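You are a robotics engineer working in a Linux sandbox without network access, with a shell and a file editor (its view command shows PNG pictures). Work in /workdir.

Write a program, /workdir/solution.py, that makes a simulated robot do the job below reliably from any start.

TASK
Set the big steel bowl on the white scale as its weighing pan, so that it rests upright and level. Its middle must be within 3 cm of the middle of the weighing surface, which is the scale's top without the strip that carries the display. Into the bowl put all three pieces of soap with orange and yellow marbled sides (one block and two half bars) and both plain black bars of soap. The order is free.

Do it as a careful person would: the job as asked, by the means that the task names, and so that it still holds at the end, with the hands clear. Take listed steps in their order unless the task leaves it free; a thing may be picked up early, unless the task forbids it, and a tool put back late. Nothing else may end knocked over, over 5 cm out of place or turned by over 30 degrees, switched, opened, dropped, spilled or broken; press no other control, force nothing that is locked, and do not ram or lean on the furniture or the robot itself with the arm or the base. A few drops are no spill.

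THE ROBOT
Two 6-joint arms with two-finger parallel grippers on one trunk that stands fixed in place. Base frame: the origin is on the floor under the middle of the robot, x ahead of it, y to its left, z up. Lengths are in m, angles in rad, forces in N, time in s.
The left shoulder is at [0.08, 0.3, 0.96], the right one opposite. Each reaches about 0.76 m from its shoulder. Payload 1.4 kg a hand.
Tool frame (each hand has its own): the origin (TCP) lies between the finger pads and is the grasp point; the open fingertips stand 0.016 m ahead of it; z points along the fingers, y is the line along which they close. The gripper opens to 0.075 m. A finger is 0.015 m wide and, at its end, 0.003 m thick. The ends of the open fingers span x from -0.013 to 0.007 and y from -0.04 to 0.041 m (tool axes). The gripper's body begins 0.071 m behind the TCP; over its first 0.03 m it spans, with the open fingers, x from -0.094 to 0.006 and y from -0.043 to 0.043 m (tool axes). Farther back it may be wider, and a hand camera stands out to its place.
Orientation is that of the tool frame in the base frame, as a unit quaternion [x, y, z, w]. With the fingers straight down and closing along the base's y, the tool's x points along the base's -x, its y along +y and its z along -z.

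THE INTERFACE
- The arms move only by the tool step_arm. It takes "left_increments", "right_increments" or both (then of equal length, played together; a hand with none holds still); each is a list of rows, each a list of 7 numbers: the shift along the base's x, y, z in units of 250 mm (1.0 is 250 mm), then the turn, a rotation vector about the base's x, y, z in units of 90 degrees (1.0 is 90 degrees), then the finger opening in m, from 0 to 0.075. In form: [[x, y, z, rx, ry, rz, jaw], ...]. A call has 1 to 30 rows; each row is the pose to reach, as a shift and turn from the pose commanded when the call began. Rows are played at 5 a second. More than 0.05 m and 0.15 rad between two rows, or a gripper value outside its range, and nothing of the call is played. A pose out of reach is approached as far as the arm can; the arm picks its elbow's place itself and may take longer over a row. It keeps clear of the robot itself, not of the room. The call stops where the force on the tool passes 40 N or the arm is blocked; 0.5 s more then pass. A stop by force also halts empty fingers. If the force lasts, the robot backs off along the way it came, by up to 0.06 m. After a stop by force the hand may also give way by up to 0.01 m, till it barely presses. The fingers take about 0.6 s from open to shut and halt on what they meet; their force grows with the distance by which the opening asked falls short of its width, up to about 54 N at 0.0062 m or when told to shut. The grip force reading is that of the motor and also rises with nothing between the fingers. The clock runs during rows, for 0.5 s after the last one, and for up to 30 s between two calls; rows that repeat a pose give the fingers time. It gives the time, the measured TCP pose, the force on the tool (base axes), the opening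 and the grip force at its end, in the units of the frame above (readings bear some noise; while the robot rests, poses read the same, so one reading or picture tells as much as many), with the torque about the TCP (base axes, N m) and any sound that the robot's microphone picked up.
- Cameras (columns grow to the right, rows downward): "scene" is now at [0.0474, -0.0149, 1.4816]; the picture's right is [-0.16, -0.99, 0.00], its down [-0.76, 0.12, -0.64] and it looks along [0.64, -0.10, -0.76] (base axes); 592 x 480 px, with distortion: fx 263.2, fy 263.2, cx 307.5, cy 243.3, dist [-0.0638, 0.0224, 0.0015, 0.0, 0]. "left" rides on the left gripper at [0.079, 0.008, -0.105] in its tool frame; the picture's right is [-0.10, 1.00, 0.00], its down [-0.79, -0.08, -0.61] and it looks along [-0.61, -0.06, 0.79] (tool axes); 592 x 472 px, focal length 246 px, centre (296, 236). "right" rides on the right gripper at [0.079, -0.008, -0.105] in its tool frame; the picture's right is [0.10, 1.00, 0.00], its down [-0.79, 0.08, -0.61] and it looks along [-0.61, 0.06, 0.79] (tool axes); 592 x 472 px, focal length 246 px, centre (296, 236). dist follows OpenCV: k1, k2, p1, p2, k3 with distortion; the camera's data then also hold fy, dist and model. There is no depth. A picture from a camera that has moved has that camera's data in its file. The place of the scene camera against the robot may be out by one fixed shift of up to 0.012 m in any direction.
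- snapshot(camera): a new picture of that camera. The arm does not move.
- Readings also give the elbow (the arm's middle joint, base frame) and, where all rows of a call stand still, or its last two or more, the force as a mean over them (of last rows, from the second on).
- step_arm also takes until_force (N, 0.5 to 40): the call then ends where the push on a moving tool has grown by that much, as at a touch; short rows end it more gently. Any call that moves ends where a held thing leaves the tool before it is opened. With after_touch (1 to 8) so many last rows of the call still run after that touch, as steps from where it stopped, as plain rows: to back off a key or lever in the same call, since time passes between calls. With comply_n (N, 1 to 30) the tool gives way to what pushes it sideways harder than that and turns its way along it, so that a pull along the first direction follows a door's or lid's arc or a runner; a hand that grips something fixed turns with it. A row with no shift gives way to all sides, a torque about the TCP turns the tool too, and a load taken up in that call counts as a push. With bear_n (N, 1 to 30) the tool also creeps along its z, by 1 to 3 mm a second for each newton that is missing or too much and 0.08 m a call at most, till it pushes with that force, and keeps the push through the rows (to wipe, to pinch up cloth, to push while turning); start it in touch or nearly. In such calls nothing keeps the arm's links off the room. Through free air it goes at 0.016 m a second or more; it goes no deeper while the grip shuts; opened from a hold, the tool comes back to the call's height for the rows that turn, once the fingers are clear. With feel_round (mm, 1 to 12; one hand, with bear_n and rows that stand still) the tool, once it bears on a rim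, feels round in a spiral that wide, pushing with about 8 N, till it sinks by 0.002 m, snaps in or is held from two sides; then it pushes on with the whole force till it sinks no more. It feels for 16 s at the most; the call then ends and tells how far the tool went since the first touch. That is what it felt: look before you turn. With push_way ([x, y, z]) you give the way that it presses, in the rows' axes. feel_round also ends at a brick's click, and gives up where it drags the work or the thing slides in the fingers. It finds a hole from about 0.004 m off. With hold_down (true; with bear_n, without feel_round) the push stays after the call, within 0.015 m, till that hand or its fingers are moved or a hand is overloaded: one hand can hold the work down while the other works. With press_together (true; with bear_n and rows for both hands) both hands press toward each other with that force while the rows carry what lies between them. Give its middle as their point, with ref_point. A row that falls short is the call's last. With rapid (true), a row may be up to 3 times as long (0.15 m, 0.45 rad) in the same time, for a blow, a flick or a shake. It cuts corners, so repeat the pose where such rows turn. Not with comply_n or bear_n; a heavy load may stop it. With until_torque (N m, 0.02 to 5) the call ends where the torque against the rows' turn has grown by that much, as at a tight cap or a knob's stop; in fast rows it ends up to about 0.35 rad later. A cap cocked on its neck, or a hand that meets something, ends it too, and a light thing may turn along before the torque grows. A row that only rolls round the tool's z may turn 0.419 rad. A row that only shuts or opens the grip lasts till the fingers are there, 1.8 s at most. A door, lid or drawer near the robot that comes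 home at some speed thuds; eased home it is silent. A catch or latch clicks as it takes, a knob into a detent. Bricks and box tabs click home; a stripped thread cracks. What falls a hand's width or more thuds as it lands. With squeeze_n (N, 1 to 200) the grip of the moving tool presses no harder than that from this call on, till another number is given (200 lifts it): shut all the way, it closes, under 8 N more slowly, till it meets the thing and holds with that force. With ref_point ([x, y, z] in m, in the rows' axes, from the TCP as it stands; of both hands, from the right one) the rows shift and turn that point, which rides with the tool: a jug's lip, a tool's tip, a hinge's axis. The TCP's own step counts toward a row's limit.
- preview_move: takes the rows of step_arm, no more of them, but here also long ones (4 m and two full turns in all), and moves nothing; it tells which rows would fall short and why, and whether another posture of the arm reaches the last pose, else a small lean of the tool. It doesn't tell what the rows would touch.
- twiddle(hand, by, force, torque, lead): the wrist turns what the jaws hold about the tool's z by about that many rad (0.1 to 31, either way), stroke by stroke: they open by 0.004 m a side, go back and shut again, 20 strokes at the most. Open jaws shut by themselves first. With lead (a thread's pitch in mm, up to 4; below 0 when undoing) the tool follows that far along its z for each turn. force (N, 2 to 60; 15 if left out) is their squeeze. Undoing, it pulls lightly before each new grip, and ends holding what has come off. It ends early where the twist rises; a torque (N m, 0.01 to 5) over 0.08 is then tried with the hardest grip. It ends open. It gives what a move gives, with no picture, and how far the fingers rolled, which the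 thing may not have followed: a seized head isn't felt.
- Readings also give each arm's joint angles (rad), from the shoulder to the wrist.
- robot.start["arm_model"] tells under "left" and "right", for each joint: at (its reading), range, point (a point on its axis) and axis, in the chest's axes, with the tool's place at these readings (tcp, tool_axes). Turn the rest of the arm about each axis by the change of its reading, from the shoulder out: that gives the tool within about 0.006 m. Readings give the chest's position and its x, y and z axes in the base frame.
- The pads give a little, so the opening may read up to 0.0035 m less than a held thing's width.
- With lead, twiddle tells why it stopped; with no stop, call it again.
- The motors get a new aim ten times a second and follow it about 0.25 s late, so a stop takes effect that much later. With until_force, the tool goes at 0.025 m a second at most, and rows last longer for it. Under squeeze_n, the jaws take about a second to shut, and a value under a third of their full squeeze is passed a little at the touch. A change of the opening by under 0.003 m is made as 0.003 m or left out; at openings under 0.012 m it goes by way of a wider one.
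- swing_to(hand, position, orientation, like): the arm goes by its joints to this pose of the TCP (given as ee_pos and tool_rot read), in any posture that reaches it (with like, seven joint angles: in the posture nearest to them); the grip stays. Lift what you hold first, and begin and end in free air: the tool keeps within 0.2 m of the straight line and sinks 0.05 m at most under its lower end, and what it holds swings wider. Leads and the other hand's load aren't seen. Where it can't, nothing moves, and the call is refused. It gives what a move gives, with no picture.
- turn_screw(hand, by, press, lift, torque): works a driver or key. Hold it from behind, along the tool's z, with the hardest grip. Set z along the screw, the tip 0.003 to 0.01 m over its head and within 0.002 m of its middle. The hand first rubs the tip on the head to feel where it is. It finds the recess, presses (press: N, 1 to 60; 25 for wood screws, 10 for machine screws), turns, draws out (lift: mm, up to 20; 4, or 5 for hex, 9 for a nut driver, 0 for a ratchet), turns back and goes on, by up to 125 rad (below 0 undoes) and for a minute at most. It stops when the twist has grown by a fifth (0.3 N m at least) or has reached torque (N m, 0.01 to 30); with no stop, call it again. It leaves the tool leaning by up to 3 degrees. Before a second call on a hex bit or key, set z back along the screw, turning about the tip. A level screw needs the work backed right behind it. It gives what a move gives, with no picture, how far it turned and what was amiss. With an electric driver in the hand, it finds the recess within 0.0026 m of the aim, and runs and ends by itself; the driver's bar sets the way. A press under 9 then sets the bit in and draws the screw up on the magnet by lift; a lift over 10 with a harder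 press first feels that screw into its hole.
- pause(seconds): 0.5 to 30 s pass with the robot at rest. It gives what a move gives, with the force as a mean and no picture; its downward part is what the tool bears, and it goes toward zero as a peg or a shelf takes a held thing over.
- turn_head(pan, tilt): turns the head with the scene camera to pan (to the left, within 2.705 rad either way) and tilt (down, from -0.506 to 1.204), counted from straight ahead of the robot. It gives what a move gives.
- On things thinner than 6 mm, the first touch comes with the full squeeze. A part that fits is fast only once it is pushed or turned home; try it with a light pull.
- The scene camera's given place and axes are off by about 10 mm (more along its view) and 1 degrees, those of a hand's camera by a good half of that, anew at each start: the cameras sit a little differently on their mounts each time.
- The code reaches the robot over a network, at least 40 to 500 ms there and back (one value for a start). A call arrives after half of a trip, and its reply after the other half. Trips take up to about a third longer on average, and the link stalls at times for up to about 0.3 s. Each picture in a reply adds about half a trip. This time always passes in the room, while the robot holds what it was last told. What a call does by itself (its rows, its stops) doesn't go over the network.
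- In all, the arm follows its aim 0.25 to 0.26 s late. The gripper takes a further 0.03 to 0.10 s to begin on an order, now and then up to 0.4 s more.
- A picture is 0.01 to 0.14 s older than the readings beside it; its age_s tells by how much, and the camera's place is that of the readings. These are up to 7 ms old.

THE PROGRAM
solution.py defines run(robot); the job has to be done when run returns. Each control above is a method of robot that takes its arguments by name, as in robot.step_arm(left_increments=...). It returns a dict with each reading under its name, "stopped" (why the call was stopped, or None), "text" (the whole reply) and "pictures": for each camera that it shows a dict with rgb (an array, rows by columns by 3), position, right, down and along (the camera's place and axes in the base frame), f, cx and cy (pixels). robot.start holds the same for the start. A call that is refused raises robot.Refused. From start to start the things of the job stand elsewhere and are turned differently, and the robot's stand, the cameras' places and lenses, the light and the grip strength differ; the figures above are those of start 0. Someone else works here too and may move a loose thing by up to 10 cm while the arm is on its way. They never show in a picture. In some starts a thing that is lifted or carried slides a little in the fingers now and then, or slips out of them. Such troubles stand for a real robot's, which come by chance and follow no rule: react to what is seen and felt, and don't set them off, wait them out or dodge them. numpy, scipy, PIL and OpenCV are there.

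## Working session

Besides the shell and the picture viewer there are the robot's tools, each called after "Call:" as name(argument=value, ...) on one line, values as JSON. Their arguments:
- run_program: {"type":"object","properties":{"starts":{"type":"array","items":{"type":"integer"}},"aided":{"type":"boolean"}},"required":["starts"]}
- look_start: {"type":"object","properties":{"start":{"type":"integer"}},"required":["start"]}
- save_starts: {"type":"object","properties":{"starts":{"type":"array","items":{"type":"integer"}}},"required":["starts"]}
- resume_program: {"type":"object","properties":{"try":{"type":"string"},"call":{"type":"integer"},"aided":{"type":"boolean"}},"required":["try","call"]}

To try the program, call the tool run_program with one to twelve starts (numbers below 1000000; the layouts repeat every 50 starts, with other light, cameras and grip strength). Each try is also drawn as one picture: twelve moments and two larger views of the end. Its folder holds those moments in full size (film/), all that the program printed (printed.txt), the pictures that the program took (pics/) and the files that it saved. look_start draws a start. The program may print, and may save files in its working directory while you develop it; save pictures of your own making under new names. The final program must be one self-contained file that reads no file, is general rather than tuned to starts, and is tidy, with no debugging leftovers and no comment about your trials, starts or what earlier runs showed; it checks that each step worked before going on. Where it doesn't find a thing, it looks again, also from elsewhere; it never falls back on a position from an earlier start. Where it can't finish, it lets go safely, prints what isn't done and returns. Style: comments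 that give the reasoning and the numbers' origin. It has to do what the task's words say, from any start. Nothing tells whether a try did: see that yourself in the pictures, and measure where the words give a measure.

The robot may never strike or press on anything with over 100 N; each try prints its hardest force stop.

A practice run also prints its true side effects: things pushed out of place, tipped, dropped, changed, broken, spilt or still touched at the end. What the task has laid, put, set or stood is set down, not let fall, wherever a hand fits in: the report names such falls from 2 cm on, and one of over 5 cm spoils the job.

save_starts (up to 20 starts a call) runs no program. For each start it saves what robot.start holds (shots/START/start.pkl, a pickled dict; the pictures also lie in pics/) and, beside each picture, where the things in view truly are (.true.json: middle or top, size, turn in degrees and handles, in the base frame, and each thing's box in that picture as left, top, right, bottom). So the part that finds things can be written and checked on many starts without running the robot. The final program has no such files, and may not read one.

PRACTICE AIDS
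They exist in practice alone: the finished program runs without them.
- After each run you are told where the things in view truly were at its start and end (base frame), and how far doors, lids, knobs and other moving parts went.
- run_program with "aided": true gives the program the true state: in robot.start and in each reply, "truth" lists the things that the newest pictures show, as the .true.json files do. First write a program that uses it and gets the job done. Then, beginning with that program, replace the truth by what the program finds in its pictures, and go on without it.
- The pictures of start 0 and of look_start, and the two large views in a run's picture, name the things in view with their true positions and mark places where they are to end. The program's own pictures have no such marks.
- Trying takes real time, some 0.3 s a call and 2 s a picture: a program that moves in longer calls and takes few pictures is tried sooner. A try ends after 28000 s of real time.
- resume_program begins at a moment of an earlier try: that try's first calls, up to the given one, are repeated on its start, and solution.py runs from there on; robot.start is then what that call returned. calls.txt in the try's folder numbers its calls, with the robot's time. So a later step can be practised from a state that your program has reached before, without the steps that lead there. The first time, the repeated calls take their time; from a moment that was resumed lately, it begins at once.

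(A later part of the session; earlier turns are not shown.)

```bash
cd /workdir; cat src/p4.py
```

```text
# -------------------------------------------------------------------------------- planning

class Room:
    """What is known of the bench: its front edge, the scale, the bowl and the soap."""

    def __init__(self):
        self.front = self.scale = self.bowl = None
        self.pieces, self.pile = [], []                        # on the bench, and in the bowl
        self.view = None                                       # the head's last view of it all
        self.settled, self.background = [], None               # the pieces when nothing was amiss, and the view round them

    @property
    def pan(self):
        """The middle of the weighing surface."""
        return self.scale.centre + self.scale.axes @ (-DISPLAY_STRIP / 2, 0, SCALE[2] / 2)

    def put_bowl(self, bowl):
        """The bowl is here now, and the pile has come with it."""
        for piece in self.pile:
            piece.centre += bowl.foot - self.bowl.foot
        self.bowl = bowl

    def without(self, *pieces):
        rest = copy.copy(self)
        rest.pieces = [piece for piece in self.pieces if piece not in pieces]
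        return rest

    def strayed(self, piece):
        """Whether a piece lies away from where there was one when nothing was amiss."""
        return min((length(piece.centre - old.centre) for old in self.settled if old.kind == piece.kind), default=0) > 0.012

    def level_at(self, places):
        """The height of what a thing would stand on at these places."""
        over_scale = self.scale.gap(vector(places[..., 0], places[..., 1], self.scale.centre[2])) < 0
        return np.where(over_scale, self.scale.top, BENCH)

    def bowl_at(self, places):
        """How the bowl stands with its foot at these x and y. Beside the scale's edge it leans away."""
        places = vector(places[..., 0], places[..., 1], self.scale.centre[2])
        local = (places - self.scale.centre) @ self.scale.axes
        away = (local - np.clip(local, -SCALE / 2, SCALE / 2)) @ self.scale.axes.T
        reach = length(away)
        lean = (reach > 0) * short_of(SCALE[2], np.interp(reach, BOWL_R, BOWL_Z)) / (reach + BOWL_R[1])
        places[..., 2] = self.level_at(places) + BOWL_R[1] * lean
        return Bowl(places, rotation(np.cross(UP, away) * (lean / (reach + 1e-9))[..., None]))

    def gap(self, points):
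        gaps = points[..., 2] - BENCH
        for thing in [self.scale, self.bowl] + self.pieces + self.pile:
            if thing is not None:
                gaps = np.minimum(gaps, thing.gap(points))
        return gaps

    def pile_gap(self, points):
        """Distance from what a piece would come to lie on in the bowl."""
        return np.min([self.bowl.above_floor(points)] + [piece.gap(points) for piece in self.pile], 0)

    def drop_risk(self, points):
        """What harm a piece could do that slipped here. It should be low, and over the bowl or the middle
        of the free strip, from where it reaches neither the floor nor the stock. Next to the bowl it
        has to be high, but there the strip is wider."""
        apart = length((points - self.bowl.foot)[..., :2])
        aside = points[..., 0] - self.front - 0.058 - 0.044 * ramp(apart, 0.25, 0.19)
        return 10 * (points[..., 2] - BENCH) + ramp(apart, 0.07, 0.11) * np.maximum(-80 * aside, 40 * aside)

    def stock_gap(self, points):
        """Distance from where other soap may stand: anywhere behind the strip, but not by the bowl."""
        gaps = np.maximum(self.front + STOCK_FROM - points[..., 0], points[..., 2] - BENCH - STOCK_HEIGHT)
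        return np.maximum(gaps, 0.17 - length((points - self.bowl.foot)[..., :2]))

    def clearance(self, points, nearer_stock=0.0):
        """Distance from all that a passing hand must avoid. Here the bowl counts as solid."""
        return np.min([self.gap(points), self.stock_gap(points) + nearer_stock, 3 * self.bowl.outside(points)], 0)


class Reach:
    """Where the hand takes or leaves a thing of some width, and the straight way back from there."""

    def __init__(self, position, axes, back, width, cost=0.0, opening=OPEN):
        self.position, self.axes, self.back, self.width, self.cost = position, axes, back, width, cost
        self.opening = opening

    def pose(self, away=0.0, up=0.0):
        return self.position + away * self.back + up * UP, self.axes

    def turn(self, pivot, turn):
        self.position = pivot + turn @ (self.position - pivot)
        self.axes, self.back = turn @ self.axes, turn @ self.back


NEAR, STAND_OFF = 0.033, 0.06        # the fingertips are just clear of a piece, and well clear of it


def plan_grip(arm, room, piece, quarter, lean, play):
    """A grip with the fingers heading along one of the piece's four level directions.

    lean is the tilt wished for. Leaning forward, the hand takes the near end and can lay the
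    piece down flat; leaning back, it takes the far end and the piece hangs deep into the bowl.
    play is the room between each open finger and the piece.
    """
    frame = piece.axes @ about(2, quarter * np.pi / 2)
    run, width = piece.size[quarter % 2], piece.size[1 - quarter % 2]
    under = [other for other in room.pieces if other.gap(piece.centre - UP * (piece.size[2] / 2 + 0.005)) < 0]
    others, skin = room.without(piece, *under), piece.skin()[::3]
    opening, in_stock = min(OPEN, width + 2 * play), max(0, 0.003 - room.stock_gap(skin).min())
    # One that has strayed among the stock may lie right against it.
    behind = piece.corners()[:, 0].max() + 0.004 if in_stock and room.strayed(piece) else np.inf
    wish = np.array([lean, 0, 0, -np.sign(lean) * max(0, run / 2 - 0.019),
                     max(0, piece.size[2] / 2 - 0.014), lean * 0.6])

    def unpack(trials):
        tilt, bank, skew, along, height, slope = trials.T
        along = np.clip(along, 0.011 - run / 2, run / 2 - 0.011)
        return (piece.centre + vector(along, 0, height) @ frame.T, frame @ hand_axes(skew, tilt, bank),
                frame @ hand_axes(skew, slope, bank) @ -UP)

    def cost(trials):
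        position, axes, back = unpack(trials)
        total = abs(trials - wish) @ (0.02, 0.05, 0.04, 0.6, 0.4, 0.005)
        # The fingertips must reach far enough down the piece, but not to what it lies on.
        tips = placed(hand_shape(width)[0][:FINGER_SPHERES], position - piece.centre, axes) @ frame[:, 2]
        tips = piece.size[2] / 2 + tips.reshape(len(trials), 2, -1).min(2)
        total += 4 * short_of(0.007, tips.min(1)) + 4 * short_of(tips.max(1), piece.size[2] - 0.014)
        total += 4 * short_of(abs(trials[:, 3]), run / 2 - 0.014) + short_of(abs(trials[:, 1:3]), 0.27).sum(1)
        total += short_of(abs(trials[:, 5]), 0.7)
        for away in (0, NEAR, STAND_OFF):
            at = position + away * back
            points, radii = arm.body(at, axes, opening)
            finger = np.arange(len(radii)) < FINGER_SPHERES
            margin = np.where(finger & (points[..., 2] < piece.top), 0.003, 0.016)
            total += 6 * short_of(0.01, arm.slack(at, axes))
            total += 4 * short_of(margin + radii, others.gap(points)).max(1)
            total += 4 * short_of(0.016, others.bowl.gap(points) - radii).max(1)
            total += 3 * short_of(0.006 + radii, piece.gap(points)).max(1)
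            for other in under:
                total += 2 * short_of(0.01 + radii, other.gap(points))[:, ~finger].max(1)
            # The hand keeps out of where stock may stand. Round a piece that lies there, it can only try to.
            weight = np.maximum(2 * ramp(piece.gap(points), 0.075, 0.1), 0.2 if in_stock else 1.5)
            total += (weight * short_of(margin + 0.004 + radii, room.stock_gap(points))).max(1)
            total += 1.5 * short_of(radii, np.maximum(behind - points[..., 0], points[..., 2] - BENCH - STOCK_HEIGHT)).max(1)
            if away:
                total += 3 * short_of(0.006, others.gap(skin + away * back[:, None] + 0.004 * UP).min(1))
                # The camera has to see the piece from here, past the bowl.
                sight = np.linspace(at + axes @ arm.camera_at, piece.centre, 7, axis=1)
                total += short_of(0.015, room.bowl.outside(sight)).max(1)
        return total

    best, lowest = minimise(cost, wish, [0.3, 0.08, 0.14, 0.008, 0.004, 0.3], 14, 120)
    return Reach(*(part[0] for part in unpack(best[None])), width, lowest - play, opening)


def plan_lift(arm, room, grip):
    """Raise a piece by 4 cm: steeply, so as not to drag it, and away from what hangs over it."""
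    x, y = np.mgrid[-0.032:0.033:0.004, -0.032:0.033:0.004].reshape(2, -1)
    shares = np.array([0.4, 0.7, 1])
    at = grip.position + vector(x, y, 0.04)[:, None] * shares[:, None]
    axes = np.broadcast_to(grip.axes, at.shape + (3,))
    points, radii = arm.body(at, axes, arm.width)
    points, radii = np.concatenate([points, placed(arm.load, at, axes)], 2), np.r_[radii, np.zeros(len(arm.load))]
    costs = (4 * short_of(0.025 * shares, (room.gap(points) - radii).min(2)) + 6 * short_of(0.006, arm.slack(at, axes))
             + short_of(0.01, (room.stock_gap(points) - radii).min(2))).sum(1)
    costs += 0.012 * room.drop_risk(at[:, -1] + grip.axes @ arm.load.mean(0)) + 20 * (x * x + y * y)
    return at[costs.argmin(), -1], grip.axes


FEEL_FROM = 0.045        # the hand feels its way over this length, as the pile is known only roughly


def plan_lay(arm, room, load, width):
    """The pose that brings the middle of a held piece lowest in the bowl.

    Whatever height is left at the release the piece may still slide or topple down. The bowl is
    at the end of the arm's reach, so the hand comes in tilted, its camera outside the rim.
    """
    bowl, middle = room.bowl, load.mean(0)
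    lengthwise = np.linalg.svd(load - middle, full_matrices=False)[2][0]
    bearing = np.arctan2(*(bowl.foot - shoulder(arm.side))[1::-1])

    def unpack(trials):
        heading, tilt, roll, slope = trials.T[:4]
        return (bowl.foot + trials[:, 4:] @ about(2, bearing).T, hand_axes(bearing + heading, tilt) @ about(2, roll),
                hand_axes(bearing + heading, slope) @ -UP)

    def cost(trials):
        position, axes, back = unpack(trials)
        piece = placed(load, position, axes)
        x, y, z = (position + axes @ middle).T
        upright = abs(axes @ lengthwise)[:, 2]
        # Rolled far, one finger would be under the piece; nearly upright, the piece would stay standing.
        total = z - bowl.foot[2] + 0.012 * abs(trials[:, 2]) + 0.3 * short_of(upright, 0.8) + 0.01 * upright
        touch = room.pile_gap(piece).min(1)
        total += 6 * short_of(0, touch) + 0.4 * abs(touch)
        if width < 0.025:                                      # on edge atop the pile, it would tip the next one off
            for other in room.pile:
                total += 1.5 * short_of(0.02, other.gap(vector(x, y, other.centre[2])))
        # Pressed on its steep wall, the bowl tips at about 2 N.
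        total += 2 * short_of(length((piece - bowl.foot)[..., :2]).max(1), 0.095) + short_of(abs(trials[:, 3]), 0.7)
        for away in (0, FEEL_FROM / 2, FEEL_FROM, 0.085, 0.13):
            at = position + away * back
            points, radii = arm.body(at, axes, width + 0.014)
            total += (6 if away < 0.05 else 1) * short_of(0.008, arm.slack(at, axes))
            total += 4 * short_of(0.008 + radii, bowl.gap(points)).max(1)
            if away < FEEL_FROM:
                total += 2 * short_of(radii, room.without(*room.pieces).gap(points)).max(1)
            if away:
                moved = piece + away * back[:, None]
                total += 3 * short_of(min(away / 2, 0.016), bowl.gap(moved).min(1))
                for other in room.pile:
                    total += 3 * short_of(min(away / 4, 0.015), other.gap(moved).min(1))
        if room.pile:                                          # which may be lower than it is thought
            points, radii = arm.body(position - 0.015 * back, axes, width + 0.014)
            total += short_of(0.003 + radii, bowl.gap(points)).max(1)
        return total

    starts = [[0, 0.8, roll, 0.3, -0.035, across, 0.08] for roll, across in
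              ((0, 0), (0, 0.04), (0, -0.04), (1.5, 0), (-1.5, 0))]
    spread = [0.25, 0.15, 0.3, 0.2, 0.02, 0.015, 0.015]
    best, _ = min((minimise(cost, start, spread, 7, 100) for start in starts), key=lambda fit: fit[1])
    best, lowest = minimise(cost, best, np.multiply(spread, 0.4), 12, 120)
    return Reach(*(part[0] for part in unpack(best[None])), width, lowest)


def room_below(room, lay, load):
    """How far the hand may feel on beyond a planned lay before it, or the piece, meets the bowl."""
    centres, radii = hand_shape(lay.width)
    depths = np.arange(0.008, 0.04, 0.002)
    at = lay.position - depths[:, None] * lay.back
    free = ((room.bowl.gap(placed(centres, at, lay.axes)) - radii).min(1) > 0) & \
           (room.bowl.above_floor(placed(load, at, lay.axes)).min(1) > -0.014)
    return depths[max(0, np.cumprod(free).sum() - 1)]


CRAMPED = 0.2            # a free grip and lay cost 0.04 to 0.14; each mm of overlap adds about 0.01


def plan_transfer(arm, room, piece):
    """Of all ways to grip a piece, the one that is safest to take and lets it down lowest."""
    plays = (0.014, 0.007) if room.strayed(piece) else (0.014,)
    grips = [plan_grip(arm, room, piece, quarter, lean, play)
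             for quarter, lean, play in itertools.product(range(4), (0.7, -0.25, -0.7), plays)
             if piece.size[1 - quarter % 2] < OPEN - 0.012]
    best = min(grip.cost for grip in grips)
    grips = sorted((grip for grip in grips if grip.cost < best + 0.03), key=lambda grip: grip.cost)[:4]
    for grip in grips:
        grip.cost += plan_lay(arm, room, (piece.skin() - grip.position) @ grip.axes, grip.width).cost
    return min(grips, key=lambda grip: grip.cost)


def resting_guess(kind, points, width, room):
    """Where a piece will lie that is let go with these surface points from a grip of this width:
    it comes down flat, then sinks and slides for as long as a slope of 1 in 4 takes it lower."""
    lengthwise = np.linalg.svd(points - points.mean(0), full_matrices=False)[2][0]
    across, tall = sorted(SOAP[kind][1:], key=lambda side: abs(side - width))
    piece = Box(kind, points.mean(0) + 0.02 * UP, about(2, np.arctan2(*lengthwise[1::-1])), (SOAP[kind][0], across, tall))
    steps = 0.002 * np.vstack([-UP, FLAT_CIRCLE - UP / 4])
    # Only what lies under its middle part keeps it from tipping off.
    skin = (piece.skin() - piece.centre) * (0.55, 0.55, 1)
    while True:
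        gaps = np.minimum(room.pile_gap(skin + piece.centre + steps[:, None]).min(1),
                          room.bowl.above_floor(piece.corners() + steps[:, None]).min(1) + 0.003)
        if gaps.max() < 0:
            return piece
        piece.centre += steps[0 if gaps[0] >= 0 else gaps.argmax()]


def rim_grip(bowl, bearing, tilt):
    """A grip over the bowl's lip at a bearing from its middle; the way back runs up the wall."""
    outward = bowl.axes @ about(2, bearing)
    wall = outward @ about(1, 0.22)                            # the wall leans out by about 13 degrees
    return Reach(bowl.rim + 0.122 * outward[..., 0] - 0.026 * wall[..., 2], wall @ hand_axes(np.pi / 2, tilt),
                 wall[..., 2], width=0.014)


def plan_carry(arm, bowl, goal):
    """Bearings of the grip where the bowl is taken and set down, and the hand's tilt."""
    def cost(trials):
        total = abs(trials - (-1.75, -1.75, 0.72)) @ (0.01, 0.01, 0.06)
        for standing, bearing in ((bowl, trials[:, 0]), (goal, trials[:, 1])):
            for away in (0, 0.08):
                total += 3 * short_of(0.025, arm.slack(*rim_grip(standing, bearing, trials[:, 2]).pose(away)))
        return total
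    return minimise(cost, [-1.75, -1.75, 0.72], [0.3, 0.3, 0.1], 8)[0]
```

```bash
cd /workdir; cat src/p5.py
```

```text
# ------------------------------------------------------------------------------------- job

HEAD_POSES = ((0, 0.9), (0.3, 0.8), (-0.3, 0.8), (0, 1.1))     # pan and tilt


class Job:
    def __init__(self, robot):
        self.robot = robot
        self.arms = self.left, self.right = Arm(robot, 'left'), Arm(robot, 'right')
        self.room = Room()
        self.camera_turn = self.camera_shift = None            # how the head camera is off on its mount
        self.carried = None                                    # the arm and kind of a piece taken since the last survey
        self.aside = 0                                         # how far the bowl is to stand out of a piece's way
        self.setbacks = 0                                      # since the last step that worked
        self.attempts = dict.fromkeys(WANTED, 0)               # at each kind, since one went into the bowl

    @property
    def missing(self):
        """How many pieces of each kind are not in the bowl yet."""
        return WANTED - Counter(piece.kind for piece in self.room.pile)

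    @staticmethod
    def parking(arm):
        """Beside the bench's work area and out of the head camera's view."""
        return vector(0.25, 0.5 * arm.side, 1.1), hand_axes(0.7 * arm.side, 0.6)

    def park(self):
        for arm in self.arms:
            if length(arm.pose[0] - self.parking(arm)[0]) < 0.07:
                continue
            if self.room.bowl is None:                         # the hands begin low before the bench, and rise first
                x, y, _ = arm.reading[0]
                arm.play([(vector(x - 0.04, y, 1.02), hand_axes(0, 0.3)), (vector(x - 0.03, y, 1.12), hand_axes(0, 0.7)),
                          self.parking(arm)])
                continue
            if self.setbacks:
                arm.back_out()
            arm.travel(*self.parking(arm), self.room)
            if self.setbacks:                                  # it may have learnt from a wrong fit
                arm.forget()

    # ---------------------------------------------------------------------------- looking

    def judged(self, view, piece=None):
        """Judge colours against the bare strip; close up, against the part that shares a piece's light."""
        room = self.room
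        points = bench_grid(room.front + 0.02, 0.06, 0.008 if piece else 0.02)
        if piece:
            covered = np.any([view.outline(thing.corners(), 8) for thing in room.pieces + [room.scale]], 0)
            bare = view.at(view.seen * ~covered, view.pixels(points[None]))[0]
            points = points[np.argsort(piece.gap(points) - bare)[:80]]
        view.judge_colours(points)
        return view

    def head_view(self, pan, tilt):
        self.robot.turn_head(pan=pan, tilt=tilt)
        view = View(self.robot.snapshot(camera='scene')['pictures']['scene'])
        if self.camera_turn is None:                           # about a degree
            self.camera_turn = rotation(view.squaring_turn(np.full(3, 0.02)) @ view.axes)
        view.axes = view.axes @ self.camera_turn
        if self.camera_shift is not None:
            view.position = view.position + self.camera_shift
        return view

    def find_station(self, view):
        """Find the bench's edge, the scale and the bowl. Tells whether all of them show."""
        room = self.room
        room.front = room.front or find_front(view)
        if room.front is None:
            return False
        self.judged(view)
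        room.scale = room.scale or find_scale(view, room.front)
        bowl = room.scale and find_bowl(view, room)
        if not bowl:
            return False
        if self.camera_shift is None:
            self.camera_shift = range_error(view, room, bowl)
            view.position = view.position + self.camera_shift
            room.front, room.scale = find_front(view) or room.front, refine_scale(view, room.scale)[0]
            bowl = refine_bowl(view, room, bowl, 0.008)[0]
        elif length(bowl.foot - room.pan) > 0.15 and refine_scale(view, room.scale)[1] < 0.5:
            room.scale = None                                  # it is uncovered, but not in its place
            return False
        room.put_bowl(bowl)
        return True

    def count_in(self, view, earlier):
        """Add the piece last carried to the pile, if it left the hand over the bowl and shows in it."""
        room, (arm, kind), self.carried = self.room, self.carried, None
        x, y, z = arm.parted.mean(0)
        if room.bowl.outside(vector(x, y, min(z, room.bowl.rim[2]))) > 0.015:
            return
        # One more piece changes 5 % of the bowl's mouth or more; grain changes none of it.
        if view.change(earlier, room.bowl.rim + 0.11 * FLAT_CIRCLE) < 0.015:
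            return
        # One that slipped may have bounced out again.
        if not self.setbacks or len(find_pieces(view, room, self.missing)) < sum(self.missing.values()):
            room.pile.append(resting_guess(kind, arm.parted, arm.held_width, room))

    def survey(self):
        """Look over the bench with the hands out of the way, turning the head till everything shows."""
        self.park()
        room, sightings = self.room, []
        for pose in HEAD_POSES:
            view = self.head_view(*pose)
            if not sightings:
                if not self.find_station(view):
                    continue
                room.view, earlier = view, room.view
            self.judged(view)
            if self.carried:
                self.count_in(view, earlier)
            pieces = find_pieces(view, room, self.missing)
            sightings.append(pieces)
            if len(pieces) == sum(self.missing.values()):
                if not self.setbacks and not any(map(room.strayed, pieces)):
                    room.settled, room.background = copy.deepcopy(pieces), room.view.without(pieces)
                break
        if not sightings:
            raise Setback('the scale and the bowl are not in sight')
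        room.pieces = max(sightings, key=len)

    def scout(self):
        """Look along the bench with the hands' cameras for soap that is hidden from the head."""
        room = self.room
        for arm, stations in ((self.left, (0.55, 0.3, 0.1)), (self.right, (-0.5, -0.3, -0.1))):
            for y in stations:
                arm.travel(vector(room.front - 0.02, y, 1.1), hand_axes(0, 0.45), room)
                view = self.judged(arm.look())
                view.hide(room.bowl.skin(), 8)
                room.pieces = room.pieces or find_pieces(view, room, self.missing)
            self.park()
            if room.pieces:
                return
        raise Setback('no more of the soap is in sight')

    def accept(self, arm, name, fits, shift, vague):
        """A thing shows shifted, so the hand is off by the opposite. But one that shows well away from
        its place may have been moved, so that is believed only once the head camera has looked again."""
        expected = 0.005 + 2.7 * arm.doubt[:2].max()
        if not fits or length(shift) > (0.055 if self.setbacks or arm.holding else expected):
            raise Setback('the %s is not where it was seen' % name)
        if length(shift[:2]) > expected:                       # which can't be the arm's doing
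            arm.covariance[9:11, 9:11] += np.outer(shift[:2], shift[:2])
        arm.learn(arm.slopes[:3], -shift, 0.001 ** 2 * np.eye(3) + np.outer(vague, vague))

    def sight_bowl(self, arm):
        """Set the arm's errors from the bowl's rim. Gives how far off the hand was."""
        view, bowl = arm.look(), self.room.bowl
        score, _, shift = arm.locate(bowl.rim, lambda centres, turns, blur: rim_score(view, centres, turns @ bowl.axes, blur))
        self.accept(arm, 'bowl', score > (0.22 if arm.holding else 0.27), shift, 0.01 * (bowl.rim - view.position))
        return length(shift)

    def sight_piece(self, arm, piece, first=False):
        """Set the arm's errors and the piece's pose from a close view. Gives the turn that it has made."""
        view, room, fits = self.judged(arm.look(), piece), self.room, []
        fallen = first and (self.setbacks > 0 or room.strayed(piece))
        for way, discount in other_ways(view, piece, room, fallen) if first else [(piece, 0)]:
            below = 0 if room.strayed(way) else way.bottom - BENCH
            score, turn, shift = arm.locate(way.centre, lambda centres, turns, blur: stack_score(
                view, way, below, centres, turns @ way.axes, blur), way.leans * (1 if first else 0.2))
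            # A piece that leans has no known height, so its shift is its own and not the hand's.
            found = Box(piece.kind, way.centre + shift * (first and way.leans), turn @ way.axes, way.size)
            # One view can't tell a small near face from a large far one; the head's view can.
            agreed = 0.5 * refine_box(room.view, found, 0.003)[1] if fallen else 0
            sunk = 10 * short_of(BENCH - 0.006, found.bottom)
            fits.append((score + agreed - discount - sunk, score, found, way.centre + shift - found.centre))
        _, score, found, shift = max(fits, key=lambda fit: fit[0])
        # Close up, a piece scores about 0.8, and the block seen on its slanted end 0.45.
        self.accept(arm, piece.kind, score > 0.4, shift, 0.045 * (found.centre - view.position))
        turn = found.axes @ piece.axes.T
        piece.centre, piece.axes, piece.size = found.centre, found.axes, found.size
        return turn

    # --------------------------------------------------------------------------- the bowl

    def bowl_goal(self):
        """The pan's middle. If that is at the end of the left arm's reach, up to 14 mm nearer."""
        far = length((self.room.pan - shoulder(1))[:2])
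        return Bowl(self.room.pan - (np.clip(0.3 * (far - 0.62), 0, 0.014), self.aside, 0))

    def bowl_is_set(self, aside=0):
        """Within 23 mm of its place: 3 cm are allowed, and the pictures may be 5 mm out."""
        room = self.room
        return bool(room.scale and room.bowl) and length(room.bowl.foot - room.pan + (0, aside, 0)) < 0.023

    def set_bowl(self):
        arm, room = self.right, self.room
        arm.change_target()
        take, put, tilt = plan_carry(arm, room.bowl, self.bowl_goal())
        grip = rim_grip(room.bowl, take, tilt)
        arm.set_opening(OPEN)
        arm.travel(*grip.pose(0.08), room)
        for _ in range(3):
            arm.move(*grip.pose(0.08))
            if self.sight_bowl(arm) < 0.005:
                break
        arm.approach(*grip.pose(0.04))
        arm.approach(*grip.pose())
        arm.take(room.bowl.skin(), grip.width)
        arm.lift(*grip.pose(up=room.pan[2] - room.bowl.foot[2] + 0.03))
        grip = rim_grip(self.bowl_goal(), put, tilt)
        for tries_left in (2, 1, 0):
            arm.move(*grip.pose(up=0.025), 0.015, 0.003)
            # The bowl's weight alone is worth 11 mm of lag. Relieved of it, the arm springs forward.
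            arm.feel(-UP, 0.045, 0.012)
            arm.move(*grip.pose(up=arm.pose[0][2] - grip.position[2]), 0.008)
            # Now that its height is known, the head camera can tell where the bowl is.
            room.put_bowl(self.bowl_goal())
            self.find_station(self.head_view(*HEAD_POSES[0]))
            miss = (self.bowl_goal().foot - room.bowl.foot) * (1, 1, 0)
            if length(miss) < 0.006 or not tries_left:
                break
            arm.move(*grip.pose(up=0.025), 0.015, 0.01)
            grip.position += miss
        # That camera sees the bowl in a hand whose reading is good to 5 mm, which shows its own error.
        for each in self.arms:
            each.head_error = (rim_grip(room.bowl, put, tilt).position - arm.reading[0])[:2], 0.005
        self.left.forget()
        arm.let_go()
        arm.play([(arm.aim[0] + 0.09 * grip.back, arm.aim[1])], 0.015)

    # --------------------------------------------------------------------------- the soap

    def choose(self):
        """The next piece, with the arm and the grip for it.

        The kinds go in order: the block, which would fall farthest if it toppled, needs the empty
        bowl, and the flat black bars lie best on top. But a kind that has failed three times waits,
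        as does a piece that can't be gripped freely: taking the others may clear the way. So too a
        leaning piece may come to lie flat. One that has strayed and is level may lie on its like.
        """
        room, ways = self.room, []
        for piece in sorted(room.pieces, key=lambda piece: (
                self.attempts[piece.kind] // 3, list(WANTED).index(piece.kind), piece.leans, not room.strayed(piece), -piece.top)):
            for arm in [self.left] if piece.centre[1] > room.bowl.foot[1] + 0.1 else self.arms:
                arm.change_target()
                ways.append((piece, arm, plan_transfer(arm, room, piece)))
            if min(grip.cost for _, _, grip in ways) < CRAMPED:
                break
        return min(ways, key=lambda way: way[2].cost)

    def check_overhang(self, piece, grip):
        """Have the bowl set aside for a piece that has fallen under its rim; 5 cm leave it firmly on the scale."""
        place = piece.centre - self.room.bowl.foot
        if grip.cost > CRAMPED and length(place) < 0.17 and place[1] > 0 and not self.aside:
            self.aside = 0.05
            raise Setback('the bowl hangs over the %s' % piece.kind)

    def pick(self, arm, piece, grip):
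        room = self.room
        self.check_overhang(piece, grip)
        arm.set_opening(OPEN)
        # The first look is from higher up, as the arm may come to rest 2 cm off.
        arm.travel(*arm.eased(*grip.pose(STAND_OFF, 0.025)), room)
        seen, turn = copy.copy(piece), self.sight_piece(arm, piece, first=True)
        grip.turn(piece.centre, turn)
        if (length(piece.corners() - seen.corners()).max() > 0.004
                or min(arm.slack(*grip.pose(away)) for away in (0, STAND_OFF)) < 0.004):
            grip = plan_transfer(arm, room, piece)
            self.check_overhang(piece, grip)
            arm.travel(*arm.eased(*grip.pose(STAND_OFF, 0.025)), room)
            grip.turn(piece.centre, self.sight_piece(arm, piece))
        arm.move(*grip.pose(STAND_OFF), tolerance=0.004)
        grip.turn(piece.centre, self.sight_piece(arm, piece))
        arm.opening = grip.opening
        for _ in range(3):
            arm.approach(*grip.pose(NEAR))
            grip.turn(piece.centre, self.sight_piece(arm, piece))
            if abs((grip.pose(NEAR)[0] - arm.pose[0]) @ grip.axes[:, 1]) < 0.004:
                break
        arm.approach(*grip.pose(NEAR / 2))
        arm.approach(*grip.pose())
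        arm.take(piece.skin(), grip.width)
        room.pieces.remove(piece)
        self.carried = arm, piece.kind
        arm.lift(*plan_lift(arm, room, grip))

    def lay(self, arm):
        room = self.room
        arm.change_target()
        lay = plan_lay(arm, room, arm.load, arm.held_width)
        lowest = placed(arm.load, *lay.pose())[:, 2].min()
        above = arm.eased(*lay.pose((room.bowl.foot[2] + RIM_HEIGHT + 0.02 - lowest) / lay.back[2]))
        arm.travel(*above, room)
        for _ in range(2):
            arm.move(*above, tolerance=0.004)
            if self.sight_bowl(arm) < 0.006:
                break
        # The last part of the way in is played straight on, so that no joint reverses before the feeling.
        arm.move(*lay.pose(FEEL_FROM + 0.015))
        arm.play([(arm.aim[0] - 0.015 * lay.back, arm.aim[1])], 0.01)
        pressed = arm.feel(-lay.back, (arm.pose[0] - lay.position) @ lay.back + room_below(room, lay, arm.load))
        arm.let_go(pressed * lay.back)
        arm.move(*lay.pose(FEEL_FROM), 0.01, 0.02)
        arm.move(*above, 0.015, 0.02)

    def transfer(self):
        if not self.room.pieces:
            self.scout()
        piece, arm, grip = self.choose()
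        self.attempts[piece.kind] += 1
        self.pick(arm, piece, grip)
        self.lay(arm)
        self.attempts[piece.kind] = self.aside = 0

    def undone(self):
        """What is left to do, in words."""
        left = ['%d of the %s pieces not known to be in the bowl' % (count, kind) for kind, count in self.missing.items()]
        return left if self.bowl_is_set() else ['the bowl not in the middle of the scale'] + left

    def step(self):
        """Look, and do the next thing. Tells whether there was nothing left to do."""
        self.survey()
        if not self.bowl_is_set(self.aside):
            self.set_bowl()
        elif self.missing:
            self.transfer()
        else:
            return True
        self.setbacks = 0
        return False


def run(robot):
    job = Job(robot)
    for _ in range(30):                                        # seven rounds do it if nothing goes wrong
        try:
            if job.step():
                print('The bowl stands on the scale with all five pieces of soap in it.')
                return
        except (Setback, robot.Refused) as setback:
            print('Looking again, because %s.' % setback)
            job.setbacks += 1
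            if job.setbacks > 6:
                break
    try:
        job.park()
    except (Setback, robot.Refused) as setback:
        print('The hands could not be parked, because %s.' % setback)
    print('Not done: %s.' % '; '.join(job.undone()))
```

```bash
cd /workdir; cat dev/harness.py; cat tools/strays.py; cat tools/dbg.sh
```

```text
# ---- development harness (not part of the final program)
import pickle, time as _time, traceback as _tb
np.set_printoptions(precision=3, suppress=True, linewidth=200)
LOG = []; ST = dict(calls=0, truth=None, t=0)
def P(*a):
    print('[%d|%.0f]' % (ST['calls'], ST['t']), *a, file=DBG); DBG.flush()
DBG = open('debug.txt', 'w')
def yaw(p): return np.arctan2(p.axes[1, 0], p.axes[0, 0])
def mm(v): return np.round(np.array(v) * 1000).astype(int)
def dg(v): return np.round(np.degrees(v), 1)
class Spy:
    def __init__(s, r): s.r = r; s.start = r.start; s.Refused = r.Refused; ST['truth'] = r.start.get('truth')
    def __getattr__(s, name):
        def call(**k):
            a = getattr(s.r, name)(**k); ST['calls'] += 1; ST['t'] = a.get('time', ST['t'])
            if name == 'snapshot':
                ST['truth'] = a.get('truth'); ST['pic'] = list(a['pictures'].values())[0]
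            extra = [l for l in a['text'].split('\n') if name != 'snapshot' and l.strip() and not any(k in l for k in ('ee_pos','tool_rot','ft_force','wrist_torque','gripper_width','grasp_force','joint angles','elbow','chest','head pan','joints allow','time:','mean force','stops so far'))]
            if extra or a.get('stopped'): P('   !!', a.get('stopped'), [l.split('can: ')[-1] for l in extra])
            return a
        return call
def tru(*names):
    return [(o['name'][:14], mm(o.get('centre', o.get('top'))).tolist(), o.get('yaw'), o.get('tilt')) for o in ST['truth'] or [] if any(n in o['name'] for n in names)]
def wrap(owner, name, before=None, after=None):
    f = getattr(owner, name) if owner else globals()[name]
    def g(*a, **k):
        c = before(*a, **k) if before else None
        r = f(*a, **k)
        if after: after(r, c, *a, **k)
        return r
    if owner: setattr(owner, name, g)
    else: globals()[name] = g
def pose_txt(p, R):
    z = R[:, 2]; return 'p%s head %.0f tilt %.0f bank %.0f' % (mm(p), np.degrees(np.arctan2(-R[1, 0] + z[1], -R[0, 0] + z[0])), np.degrees(np.arccos(-z[2])), np.degrees(np.arcsin(R[2, 1])))
def snap(x):
    r = x[0] if isinstance(x, tuple) else x
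    v, w, r.background, r.view = r.background, r.view, None, None
    try: return copy.deepcopy(x)
    finally: r.background, r.view = v, w
def _survey(r, c, j):
    R = j.room
    P('SURVEY', *(['pan', mm(R.pan), 'yaw', dg(yaw(R.scale)), 'front', mm(R.front - R.pan[0])] if ST['calls'] < 10 else []), 'pile', len(R.pile), 'bowl', mm(R.bowl.foot - R.pan), ' '.join('%s%s%d/%d' % (p.kind[-8:].strip()[:4], mm(p.centre - R.pan * (1, 1, 0)).tolist(), int(np.degrees(yaw(p)) % 180), int(p.size[2] * 1000)) + 'L' * int(p.leans) for p in R.pieces).replace(', ', ','))
    if ST['truth'] and (ST['calls'] < 10 or j.setbacks or not j.missing or not R.pile): P('   truth', ' '.join('%s%s%s' % (o[0][:3] + o[0][-1], o[1], (int(o[2]), o[3])) for o in tru('bowl', 'pan', 'marbled', 'tar')).replace(', ', ','))
    LOG.append(dict(what='survey', pic=ST['pic'], truth=ST['truth'], room=snap(R), shift=j.camera_shift, axes=ST['axes'], call=ST['calls']))
wrap(Job, 'survey', after=_survey)
wrap(Job, 'head_view', after=lambda v, c, *a: ST.update(axes=v.axes))
def _st(r, c, j, view):
    if j.right.holding or not r:
        P('   station', r, j.room.bowl and j.room.scale and mm(j.room.bowl.foot - j.room.pan), 'goal', j.room.scale and mm(j.bowl_goal().foot - j.room.pan), tru('bowl')); LOG.append(dict(what='survey', label='held' if r else 'lost', pic=ST['pic'], truth=ST['truth'], room=snap(j.room), shift=j.camera_shift, axes=ST['axes'], call=ST['calls']))
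wrap(Job, 'find_station', after=_st)
def _look(v, c, arm, *a):
    ST['look'] = dict(pic=ST['pic'], truth=ST['truth'], position=v.position, axes=v.axes, seen=np.packbits(v.seen > 0), pose=arm.pose, reading=arm.reading, call=ST['calls'], fits=[], load=arm.load, width=arm.width)
wrap(Arm, 'look', after=_look)
def _loc(r, c, arm, pivot, score, *a):
    way = dict(zip(score.__code__.co_freevars, (x.cell_contents for x in score.__closure__))).get('way')
    ST['look']['fits'].append((pivot, *r, way and (r[1] @ way.axes, way.size)))
wrap(Arm, 'locate', after=_loc)
def _pre(j, arm, piece=None): return snap((j.room, piece))
def _sight(name):
    f = getattr(Job, name)
    def g(j, arm, *a, **k):
        c = snap((j.room, a[0] if a else None))
        try: return f(j, arm, *a, **k)
        finally: P('  ', name[6:], ' '.join('%.2f%s%d' % (x[1], mm(x[3]), round(dg(np.arctan2(x[2][1, 0], x[2][0, 0])))) + ('/%d' % dg(np.arccos(x[4][0][2, 2])) if x[4] and x[4][0][2, 2] < .9999 else '') for x in (ST['look']['fits'][:1] + sorted(ST['look']['fits'][1:], key=lambda x: -x[1])[:2])), 'err', mm(arm.pose[0] - arm.reading[0]), dg(turn_between(arm.reading[1], arm.pose[1]))); LOG.append(dict(ST['look'], what=name, room=c[0], piece=c[1], arm=arm.name))
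    setattr(Job, name, g)
_sight('sight_bowl'); _sight('sight_piece')
wrap(None, 'plan_transfer', after=lambda g, c, arm, room, piece, *a: P('GRIP', piece.kind, 'rel', mm(g.position - piece.centre), pose_txt(g.position, g.axes), 'w', mm(g.width), mm(g.opening), 'at', mm(piece.centre - room.pan * (1, 1, 0)), int(np.degrees(yaw(piece)) % 180), dg(np.arccos(min(1, piece.axes[2, 2]))), 'back', g.back, 'cost %.3f' % g.cost))
wrap(Job, 'lay', before=lambda *a: ST.update(lay=1), after=lambda *a: ST.update(lay=0))
def _lay(l, c, arm, room, load, *a):
    if len(arm.load): P('LAY', pose_txt(l.position - room.bowl.foot, l.axes), 'mid', mm(l.position + l.axes @ load.mean(0) - room.bowl.foot), 'back', l.back, 'cost %.3f' % l.cost); ST['layplan'] = l
wrap(None, 'plan_lay', after=_lay)
wrap(None, 'plan_carry', after=lambda r, c, *a: P('CARRY', dg(r)))
def _move(r, c, arm, p, R, *a, **k):
    MOVES.append(([length(p - q) for q in ST.pop('mv')], length(p - c), arm.holding, a[:1] == (0.01,) and len(a) == 1))
    if length(p - arm.pose[0]) > 0.005: P('   move miss', mm(p - arm.pose[0]), 'lead', mm(arm.aim[0] - arm.reading[0]), 'slack', mm(arm.slack(p, R)))
MOVES = []; PLAYS = []
wrap(Arm, 'move', before=lambda arm, *a, **k: (ST.update(mv=[]), arm.pose[0])[1], after=_move)
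def _play(r, c, arm, *a, **k):
    if 'trace' in ST: ST['trace'].append((arm.reading[0], arm.aim[0]))
    PLAYS.append((arm.side, joints_for(arm.side, *arm.aim)[0], joints_for(arm.side, *arm.reading)[0], arm.holding, 'trace' in ST, ST['calls'], arm.aim[0] - arm.reading[0]))
    if 'mv' in ST: ST['mv'].append(arm.pose[0])
wrap(Arm, 'play', after=_play)
def _feel(r, c, arm, way, *a, **k):
    T, C = np.array(ST.pop('trace')).transpose(1, 0, 2); lag = (C - T) @ way; l = ST.get('layplan')
    P('   feel', mm(r), 'lags', ' '.join(map(str, mm(lag[1:] - lag[0]))), 'side', mm((T[-1] - T[0]) - way * ((T[-1] - T[0]) @ way)), *(['above plan', mm((arm.pose[0] - l.position) @ l.back), 'range', mm(a[0] - FEEL_FROM)] if ST.get('lay') else []))
wrap(Arm, 'feel', before=lambda arm, *a, **k: ST.update(trace=[(arm.reading[0], arm.aim[0])]), after=_feel)
def peek(arm, label):
    if PEEK:
        arm.robot.snapshot(camera=arm.name); LOG.append(dict(what='peek', label=label, pic=ST['pic'], truth=ST['truth'], pose=arm.pose, call=ST['calls'], load=arm.load, camera=(arm.camera_at, arm.camera_axes), width=arm.width))
        if ST['truth']:
            near = sorted(tru('marbled', 'tar') if arm.name == 'left' else tru('bowl'), key=lambda o: length(np.array(o[1]) / 1000 - arm.pose[0]))[:1]
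            bowl = tru('bowl'); rel = np.array(bowl[0][1]) - (0, 0, 62) if bowl and label != 'took' and arm.name == 'left' else 0
            mid = arm.pose[0] + arm.pose[1] @ arm.load.mean(0) if arm.holding else None
            P('   peek', label, *[(o[0][:3], (np.array(o[1]) - rel).tolist(), *o[2:]) for o in near], *(['believed', mm(mid - ST['job'].room.bowl.foot), 'bowl', bowl[0][1:]] if label == 'release' and bowl and arm.name == 'left' else []))
wrap(Arm, 'take', after=lambda r, c, arm, *a: (P('   took', mm(arm.width)), peek(arm, 'took')))
wrap(Arm, 'let_go', before=lambda arm, *a: peek(arm, 'release'), after=lambda r, c, arm, *a: peek(arm, 'released'))
DROP = 0.45
_play0 = Arm.play; _rng = np.random.default_rng()
def _dropplay(arm, poses, *a, **k):
    d = ST.get('drop')
    if d is not None and arm.holding and arm.name == 'left' and length(poses[-1][0] - arm.aim[0]) > 0.03:
        if d >= 1: ST['drop'] = 0.2 + (d - 1) * .5
        if d < 1 or len(poses) > 1:
            d = ST.pop('drop')
            _play0(arm, poses[:max(1, int(len(poses) * d))] if len(poses) > 1 else [(arm.aim[0] + (.7 + .3 * d) * (poses[0][0] - arm.aim[0]), arm.aim[1])], *a, **k)
            P('DROP at', mm(placed(arm.load, *arm.pose).mean(0) - ST['job'].room.pan * (1, 1, 0)))
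            arm.opening = arm.width + 0.01; _play0(arm, [arm.aim], hold=4); arm.opening = 0; _play0(arm, [arm.aim], hold=4)
            return
    return _play0(arm, poses, *a, **k)
Arm.play = _dropplay
def _arm_drop(r, c, arm, *a):
    ST.pop('drop', 0)
    if arm.name == 'left' and not ST['job'].setbacks and _rng.random() < DROP: ST['drop'] = _rng.random() + (_rng.random() < .9)
wrap(Arm, 'take', after=_arm_drop)
wrap(None, 'plan_lift', after=lambda r, c, arm, room, grip: P('   lift', mm(r[0] - grip.position), 'from edge', mm((r[0] + r[1] @ arm.load.mean(0))[0] - room.front)))
_step = Job.step
def step(j):
    ST['job'] = j
    try: return _step(j)
    except Exception as e:
        P('SETBACK', e, [f.name for f in _tb.extract_tb(e.__traceback__) if f.name not in ('g', 'step')], [mm(a.pose[0]).tolist() for a in j.arms]); ST.pop('trace', 0); ST['lay'] = 0; raise
Job.step = step
_run = run
def run(robot):
    global PEEK
    PEEK = bool(robot.start.get('truth')); t0 = _time.process_time()
    try: _run(Spy(robot))
    finally:
        P('END cpu %.0f' % (_time.process_time() - t0))
        for e in LOG:
            for k in ('room', 'piece'):
                if e.get(k) is not None: e[k] = flat(e[k])
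        pickle.dump(LOG, open('log.pkl', 'wb')); pickle.dump((MOVES, PLAYS), open('moves.pkl', 'wb'))
def flat(o):
    if isinstance(o, (Room, Box, Bowl)): return {'_c': type(o).__name__, **{k: flat(v) for k, v in o.__dict__.items()}}
    return [flat(x) for x in o] if isinstance(o, list) else o
# usage: strays.py RUNGLOB...  : replays the head's search on every survey in which a piece had strayed
exec(open('/workdir/tools/lib.py').read())
from multiprocessing import Pool
import os;NOMINAL=os.environ.get('NOMINAL')
def kind(o): return 'black bar' if 'tar' in o['name'] else 'marbled half bar' if 'half' in o['name'] else 'marbled block'
def cases(d):
    out=[];ref=None;last=None
    for e in log(d):
        if e['what']!='survey' or 'label' in e or not e['truth']:continue
        r=e['room'];t=e['truth'];pan=T(t,'pan')
        if pan:off=(r.pan-pan[0]['top'])*[1,1,0]
        th=[(kind(o),np.array(o['centre'])+off,o) for o in T(t,'marbled')+T(t,'tar soap')]
        th=[x for x in th if r.bowl.outside(x[1])>0 and x[1][2]>.8]
        if ref is None:home=th
        stray=[x for x in th if min(length(x[1]-h[1]) for h in home if h[0]==x[0])>.012] if all(any(h[0]==x[0] for h in home) for x in th) else []
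        miss=WANTED-Counter(p.kind for p in r.pile)
        if not stray and len(th)==sum(miss.values()):
            if NOMINAL and th and (ref is None or len(r.pile) in(0,2,4)):out.append((ref,e,th,stray,miss))
            ref=e
        elif NOMINAL:pass
        elif ref is not None:
            key=[(x[0],tuple(np.round(x[1]*200))) for x in stray]
            if key!=last:out.append((ref,e,th,stray,miss))
            last=key
    return out
def first_view(d,e):
    fs=[f for f in sorted(glob.glob(d+'/pics/*_scene.json')) if e['call']-8<=int(f.split('/')[-1][:3])<=e['call']+1]
    S=[s for s in log(d) if s['what']=='survey'][0]
    for f in fs:
        j=json.load(open(f))
        if length(np.subtract(j['along'],S['pic']['along']))<.02:
            return dict(pic=dict(S['pic'],rgb=cv2.imread(f[:-4]+'png')[...,::-1]),axes=S['axes'])
    return {}
def one(d):
    job=Job(Fake(0));res=[]
    for ref,e,th,stray,miss in cases(d):
        v0=None
        if ref:job.room=ref['room'];v0=job.judged(view_of(ref));v0.hide(ref['room'].bowl.skin(),2);v0=v0.without(ref['room'].pieces)
        r=job.room=e['room'];r.background,r.settled,r.decoys=v0,ref['room'].pieces if ref else [],[]
        if ref and length(np.subtract(e['pic']['along'],ref['pic']['along']))>.02:e=dict(e,**first_view(d,e))
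        v=r.view=job.judged(view_of(e));v.hide(r.bowl.skin(),2);t=time.time();F=find_pieces(v,r,miss);t=time.time()-t
        err=[min([length(f.centre-x[1]) for f in F if f.kind==x[0]],default=9) for x in th]
        false=[f for f in F if min([length(f.centre-x[1]) for x in th if f.kind==x[0]],default=9)>.04]
        bad=max(err,default=0)>.015 or false
        txt='%s %d %.0fs '%(d[-11:],e['call'],t)+' '.join('%s%s t%d e%d'%(x[0][-8:-4],np.round((x[1]-r.pan*[1,1,0])*1000).astype(int).tolist(),x[2]['tilt'],min(999,q*1000)) for x,q in zip(th,err) if q>.015 or any(x is s for s in stray))+''.join(' FALSE %s%s'%(f.kind[-8:-4],np.round((f.centre-r.pan*[1,1,0])*1000).astype(int).tolist()) for f in false)
        im=None
        if bad:
            im=bgr(v,4)
            for f in F:drawbox(im,v,f,(255,0,0),4)
            for x in stray:cv2.circle(im,tuple((v.pixels(x[1])*4+2).astype(int).tolist()),4,(0,255,0),-1)
            im=crop(im,v,(stray[0][1] if stray else r.pan+[-.05,.3,0]),4,46).copy();cv2.putText(im,'%s %d'%(d[-11:],e['call']),(3,16),0,.5,(0,255,255),2)
        res.append((txt,im));ERR=[(x[0],q,max([box_score(v,f,f.centre[None],f.axes[None],0)[0] for f in F if f.kind==x[0]],default=0)) for x,q in zip(th,err)];res[-1]+=(ERR,)
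    return res
if __name__=='__main__':
    cv2.setNumThreads(1)
    with Pool(2) as p:R=sum(p.map(one,[d for g in sys.argv[1:] for d in sorted(glob.glob('/workdir/runs/'+g))],1),[])
    for k in WANTED:print(k,'err/score',np.percentile([(1000*min(x[1],1),x[2]) for r in R for x in r[2] if x[0]==k] or [(0,0)],[0,10,50,90,100],axis=0).T.round(2).tolist())
    R=[r[:2] for r in R if not NOMINAL or r[1] is not None]
    for t,im in R:print('BAD' if im is not None else 'ok ',t.replace(', ',','))
    ims=[im for _,im in R if im is not None]
    if ims:cv2.imwrite('/workdir/view/a.png',mont(ims[:12],4))
#!/bin/bash
# usage: dbg.sh RUNGLOB [regex]
for d in /workdir/runs/$1; do echo "== ${d##*/}"; grep -E "${2:-.}" $d/debug.txt | sed -E 's/\|[0-9]+\]/]/; s/ +/ /g; s/\[ /[/g; s/, /,/g' | cut -c1-${3:-200}; done
```

```bash
cd /workdir; cat /tmp/s_new.txt | cut -c1-200; ls runs | tail -12; ls runs/024_start26/pics | grep scene.png | tr '\n' ' '; grep SURVEY runs/024_start26/debug.txt | cut -c1-150
```

```text
marbled block err/score [[4.44, 104.0, 502.22, 900.44, 1000.0], [0.0, 0.07, 0.37, 0.66, 0.73]]
marbled half bar err/score [[0.55, 1.93, 3.56, 5.42, 36.53], [0.68, 0.69, 0.76, 0.78, 0.83]]
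black bar err/score [[1.98, 2.39, 4.95, 49.83, 95.46], [0.6, 0.61, 0.65, 0.91, 1.09]]
BAD 024_start26 93 29s half[-103,298,871] t90 e2 ed b[-40,305,882] t90 e999 FALSE half[-35,306,878]
ok  024_start26 150 15s half[-103,298,871] t90 e3
ok  024_start26 178 16s half[-78,299,871] t90 e3
ok  024_start26 228 14s 
BAD 024_start26 257 14s lack[-34,146,900] t0 e18
ok  024_start26 316 13s 
BAD 024_start26 344 14s lack[-62,170,874] t1 e51 FALSE lack[-21,139,874]
ok  024_start26 395 12s 
ok  024_start34 177 15s half[-69,251,879] t0 e4
ok  024_start34 247 13s lack[-23,128,900] t0 e1
ok  024_start34 336 13s lack[-92,186,874] t2 e13
ok  024_start37 73 18s ed b[-66,438,880] t90 e4
BAD 024_start37 146 16s half[-35,278,895] t52 e31
ok  024_start37 174 16s half[-32,273,881] t43 e4 half[-96,298,879] t0 e1
ok  024_start37 206 17s half[-52,274,871] t90 e5 half[-99,299,879] t0 e2
ok  024_start37 333 25s half[-52,274,871] t90 e5 half[-99,299,879] t0 e2 lack[-35,81,898] t8 e11
BAD 024_start37 393 31s half[-52,274,871] t90 e5 half[-99,299,879] t0 e2 lack[-36,102,900] t18 e51
BAD 024_start37 436 28s half[-52,274,871] t90 e5 half[-99,299,879] t0 e2 lack[-34,105,900] t40 e52 lack[-25,156,873] t0 e8
BAD 024_start37 493 25s half[-51,274,871] t90 e3 lack[-34,105,900] t40 e38 lack[-25,156,873] t0 e4
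BAD 024_start37 546 13s lack[-34,105,900] t40 e58 lack[-25,156,873] t0 e4
ok  024_start37 653 13s lack[-18,112,892] t43 e10 lack[-23,171,873] t0 e4
ok  024_start37 744 13s lack[-18,121,873] t0 e3 lack[-40,229,875] t2 e4
ok  024_start37 792 11s lack[-18,121,873] t0 e3
BAD 024_start38 171 15s half[-47,235,873] t90 e36
BAD 024_start38 255 14s lack[-3,210,892] t21 e84
BAD 024_start38 278 15s lack[38,208,890] t20 e95 lack[-18,131,873] t0 e3
ok  024_start38 356 13s lack[39,215,874] t1 e6
BAD 023_start34 176 5s  FALSE half[-63,290,878]
ok  022_start31 96 18s 
022_start32
022_start33
022_start35
023_start26
023_start27
023_start33
023_start34
023_start36
024_start26
024_start34
024_start37
024_start38
000_scene.png 005_scene.png 045_scene.png 065_scene.png 073_scene.png 104_scene.png 107_scene.png 110_scene.png 113_scene.png 169_scene.png 172_scene.png 174_scene.png 176_scene.png 200_scene.png 202_scene.png 204_scene.png 206_scene.png 252_scene.png 254_scene.png 256_scene.png 258_scene.png 282_scene.png 284_scene.png 286_scene.png 288_scene.png 343_scene.png 345_scene.png 347_scene.png 349_scene.png 372_scene.png 374_scene.png 376_scene.png 378_scene.png 428_scene.png 430_scene.png 445_scene.png 447_scene.png 449_scene.png 451_scene.png 470_scene.png 472_scene.png 474_scene.png 476_scene.png 496_scene.png 498_scene.png 500_scene.png 502_scene.png 522_scene.png 524_scene.png 526_scene.png 528_scene.png 547_scene.png 549_scene.png 551_scene.png 553_scene.png 589_scene.png 591_scene.png 593_scene.png 595_scene.png [4|9] SURVEY pan [596 -22 878] yaw -0.4 front -112 pile 0 bowl [  25 -233  -18] lack[-20,142,874]91/27 lack[-20,142,900]91/27 half[-65,287,879]70/37 h
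[62|86] SURVEY pile 0 bowl [-4  6  0] lack[-20,145,874]90/27 lack[-20,145,900]90/27 half[-65,287,879]70/37 half[-65,287,916]70/37 ed b[-62,399,904]89/
[93|233] SURVEY pile 0 bowl [-4  6  0] lack[-21,145,874]91/27 lack[-21,145,900]91/27 half[-100,296,871]78/22 ed b[-37,304,881]81/42
[150|385] SURVEY pile 1 bowl [-9  8  0] lack[-20,144,874]93/27 lack[-20,144,900]93/27 half[-100,296,871]80/22
[178|493] SURVEY pile 1 bowl [-9  7  0] lack[-19,144,874]94/27 lack[-19,144,900]94/27 half[-75,297,871]67/22
[228|627] SURVEY pile 2 bowl [-8  8  0] lack[-20,143,874]94/27 lack[-20,143,900]94/27
[257|732] SURVEY pile 2 bowl [-9  9  0] lack[-30,147,874]105/27 lack[-30,147,900]105/27
[316|890] SURVEY pile 3 bowl [-3  8  0] lack[-21,139,874]90/27
[344|1027] SURVEY pile 3 bowl [-5  7  0] lack[-58,171,874]103/27
[395|1146] SURVEY pile 4 bowl [-3  6  0] half[10,200,899]14/22L
[416|1237] SURVEY pile 4 bowl [-2  6  0] 
[440|1354] SURVEY pile 4 bowl [-1  7  0] 
[465|1471] SURVEY pile 4 bowl [-2  7  0] 
[490|1607] SURVEY pile 4 bowl [-1  6  0] 
[514|1755] SURVEY pile 4 bowl [-1  6  0] 
[555|1944] SURVEY pile 4 bowl [-3  6  0] 
```

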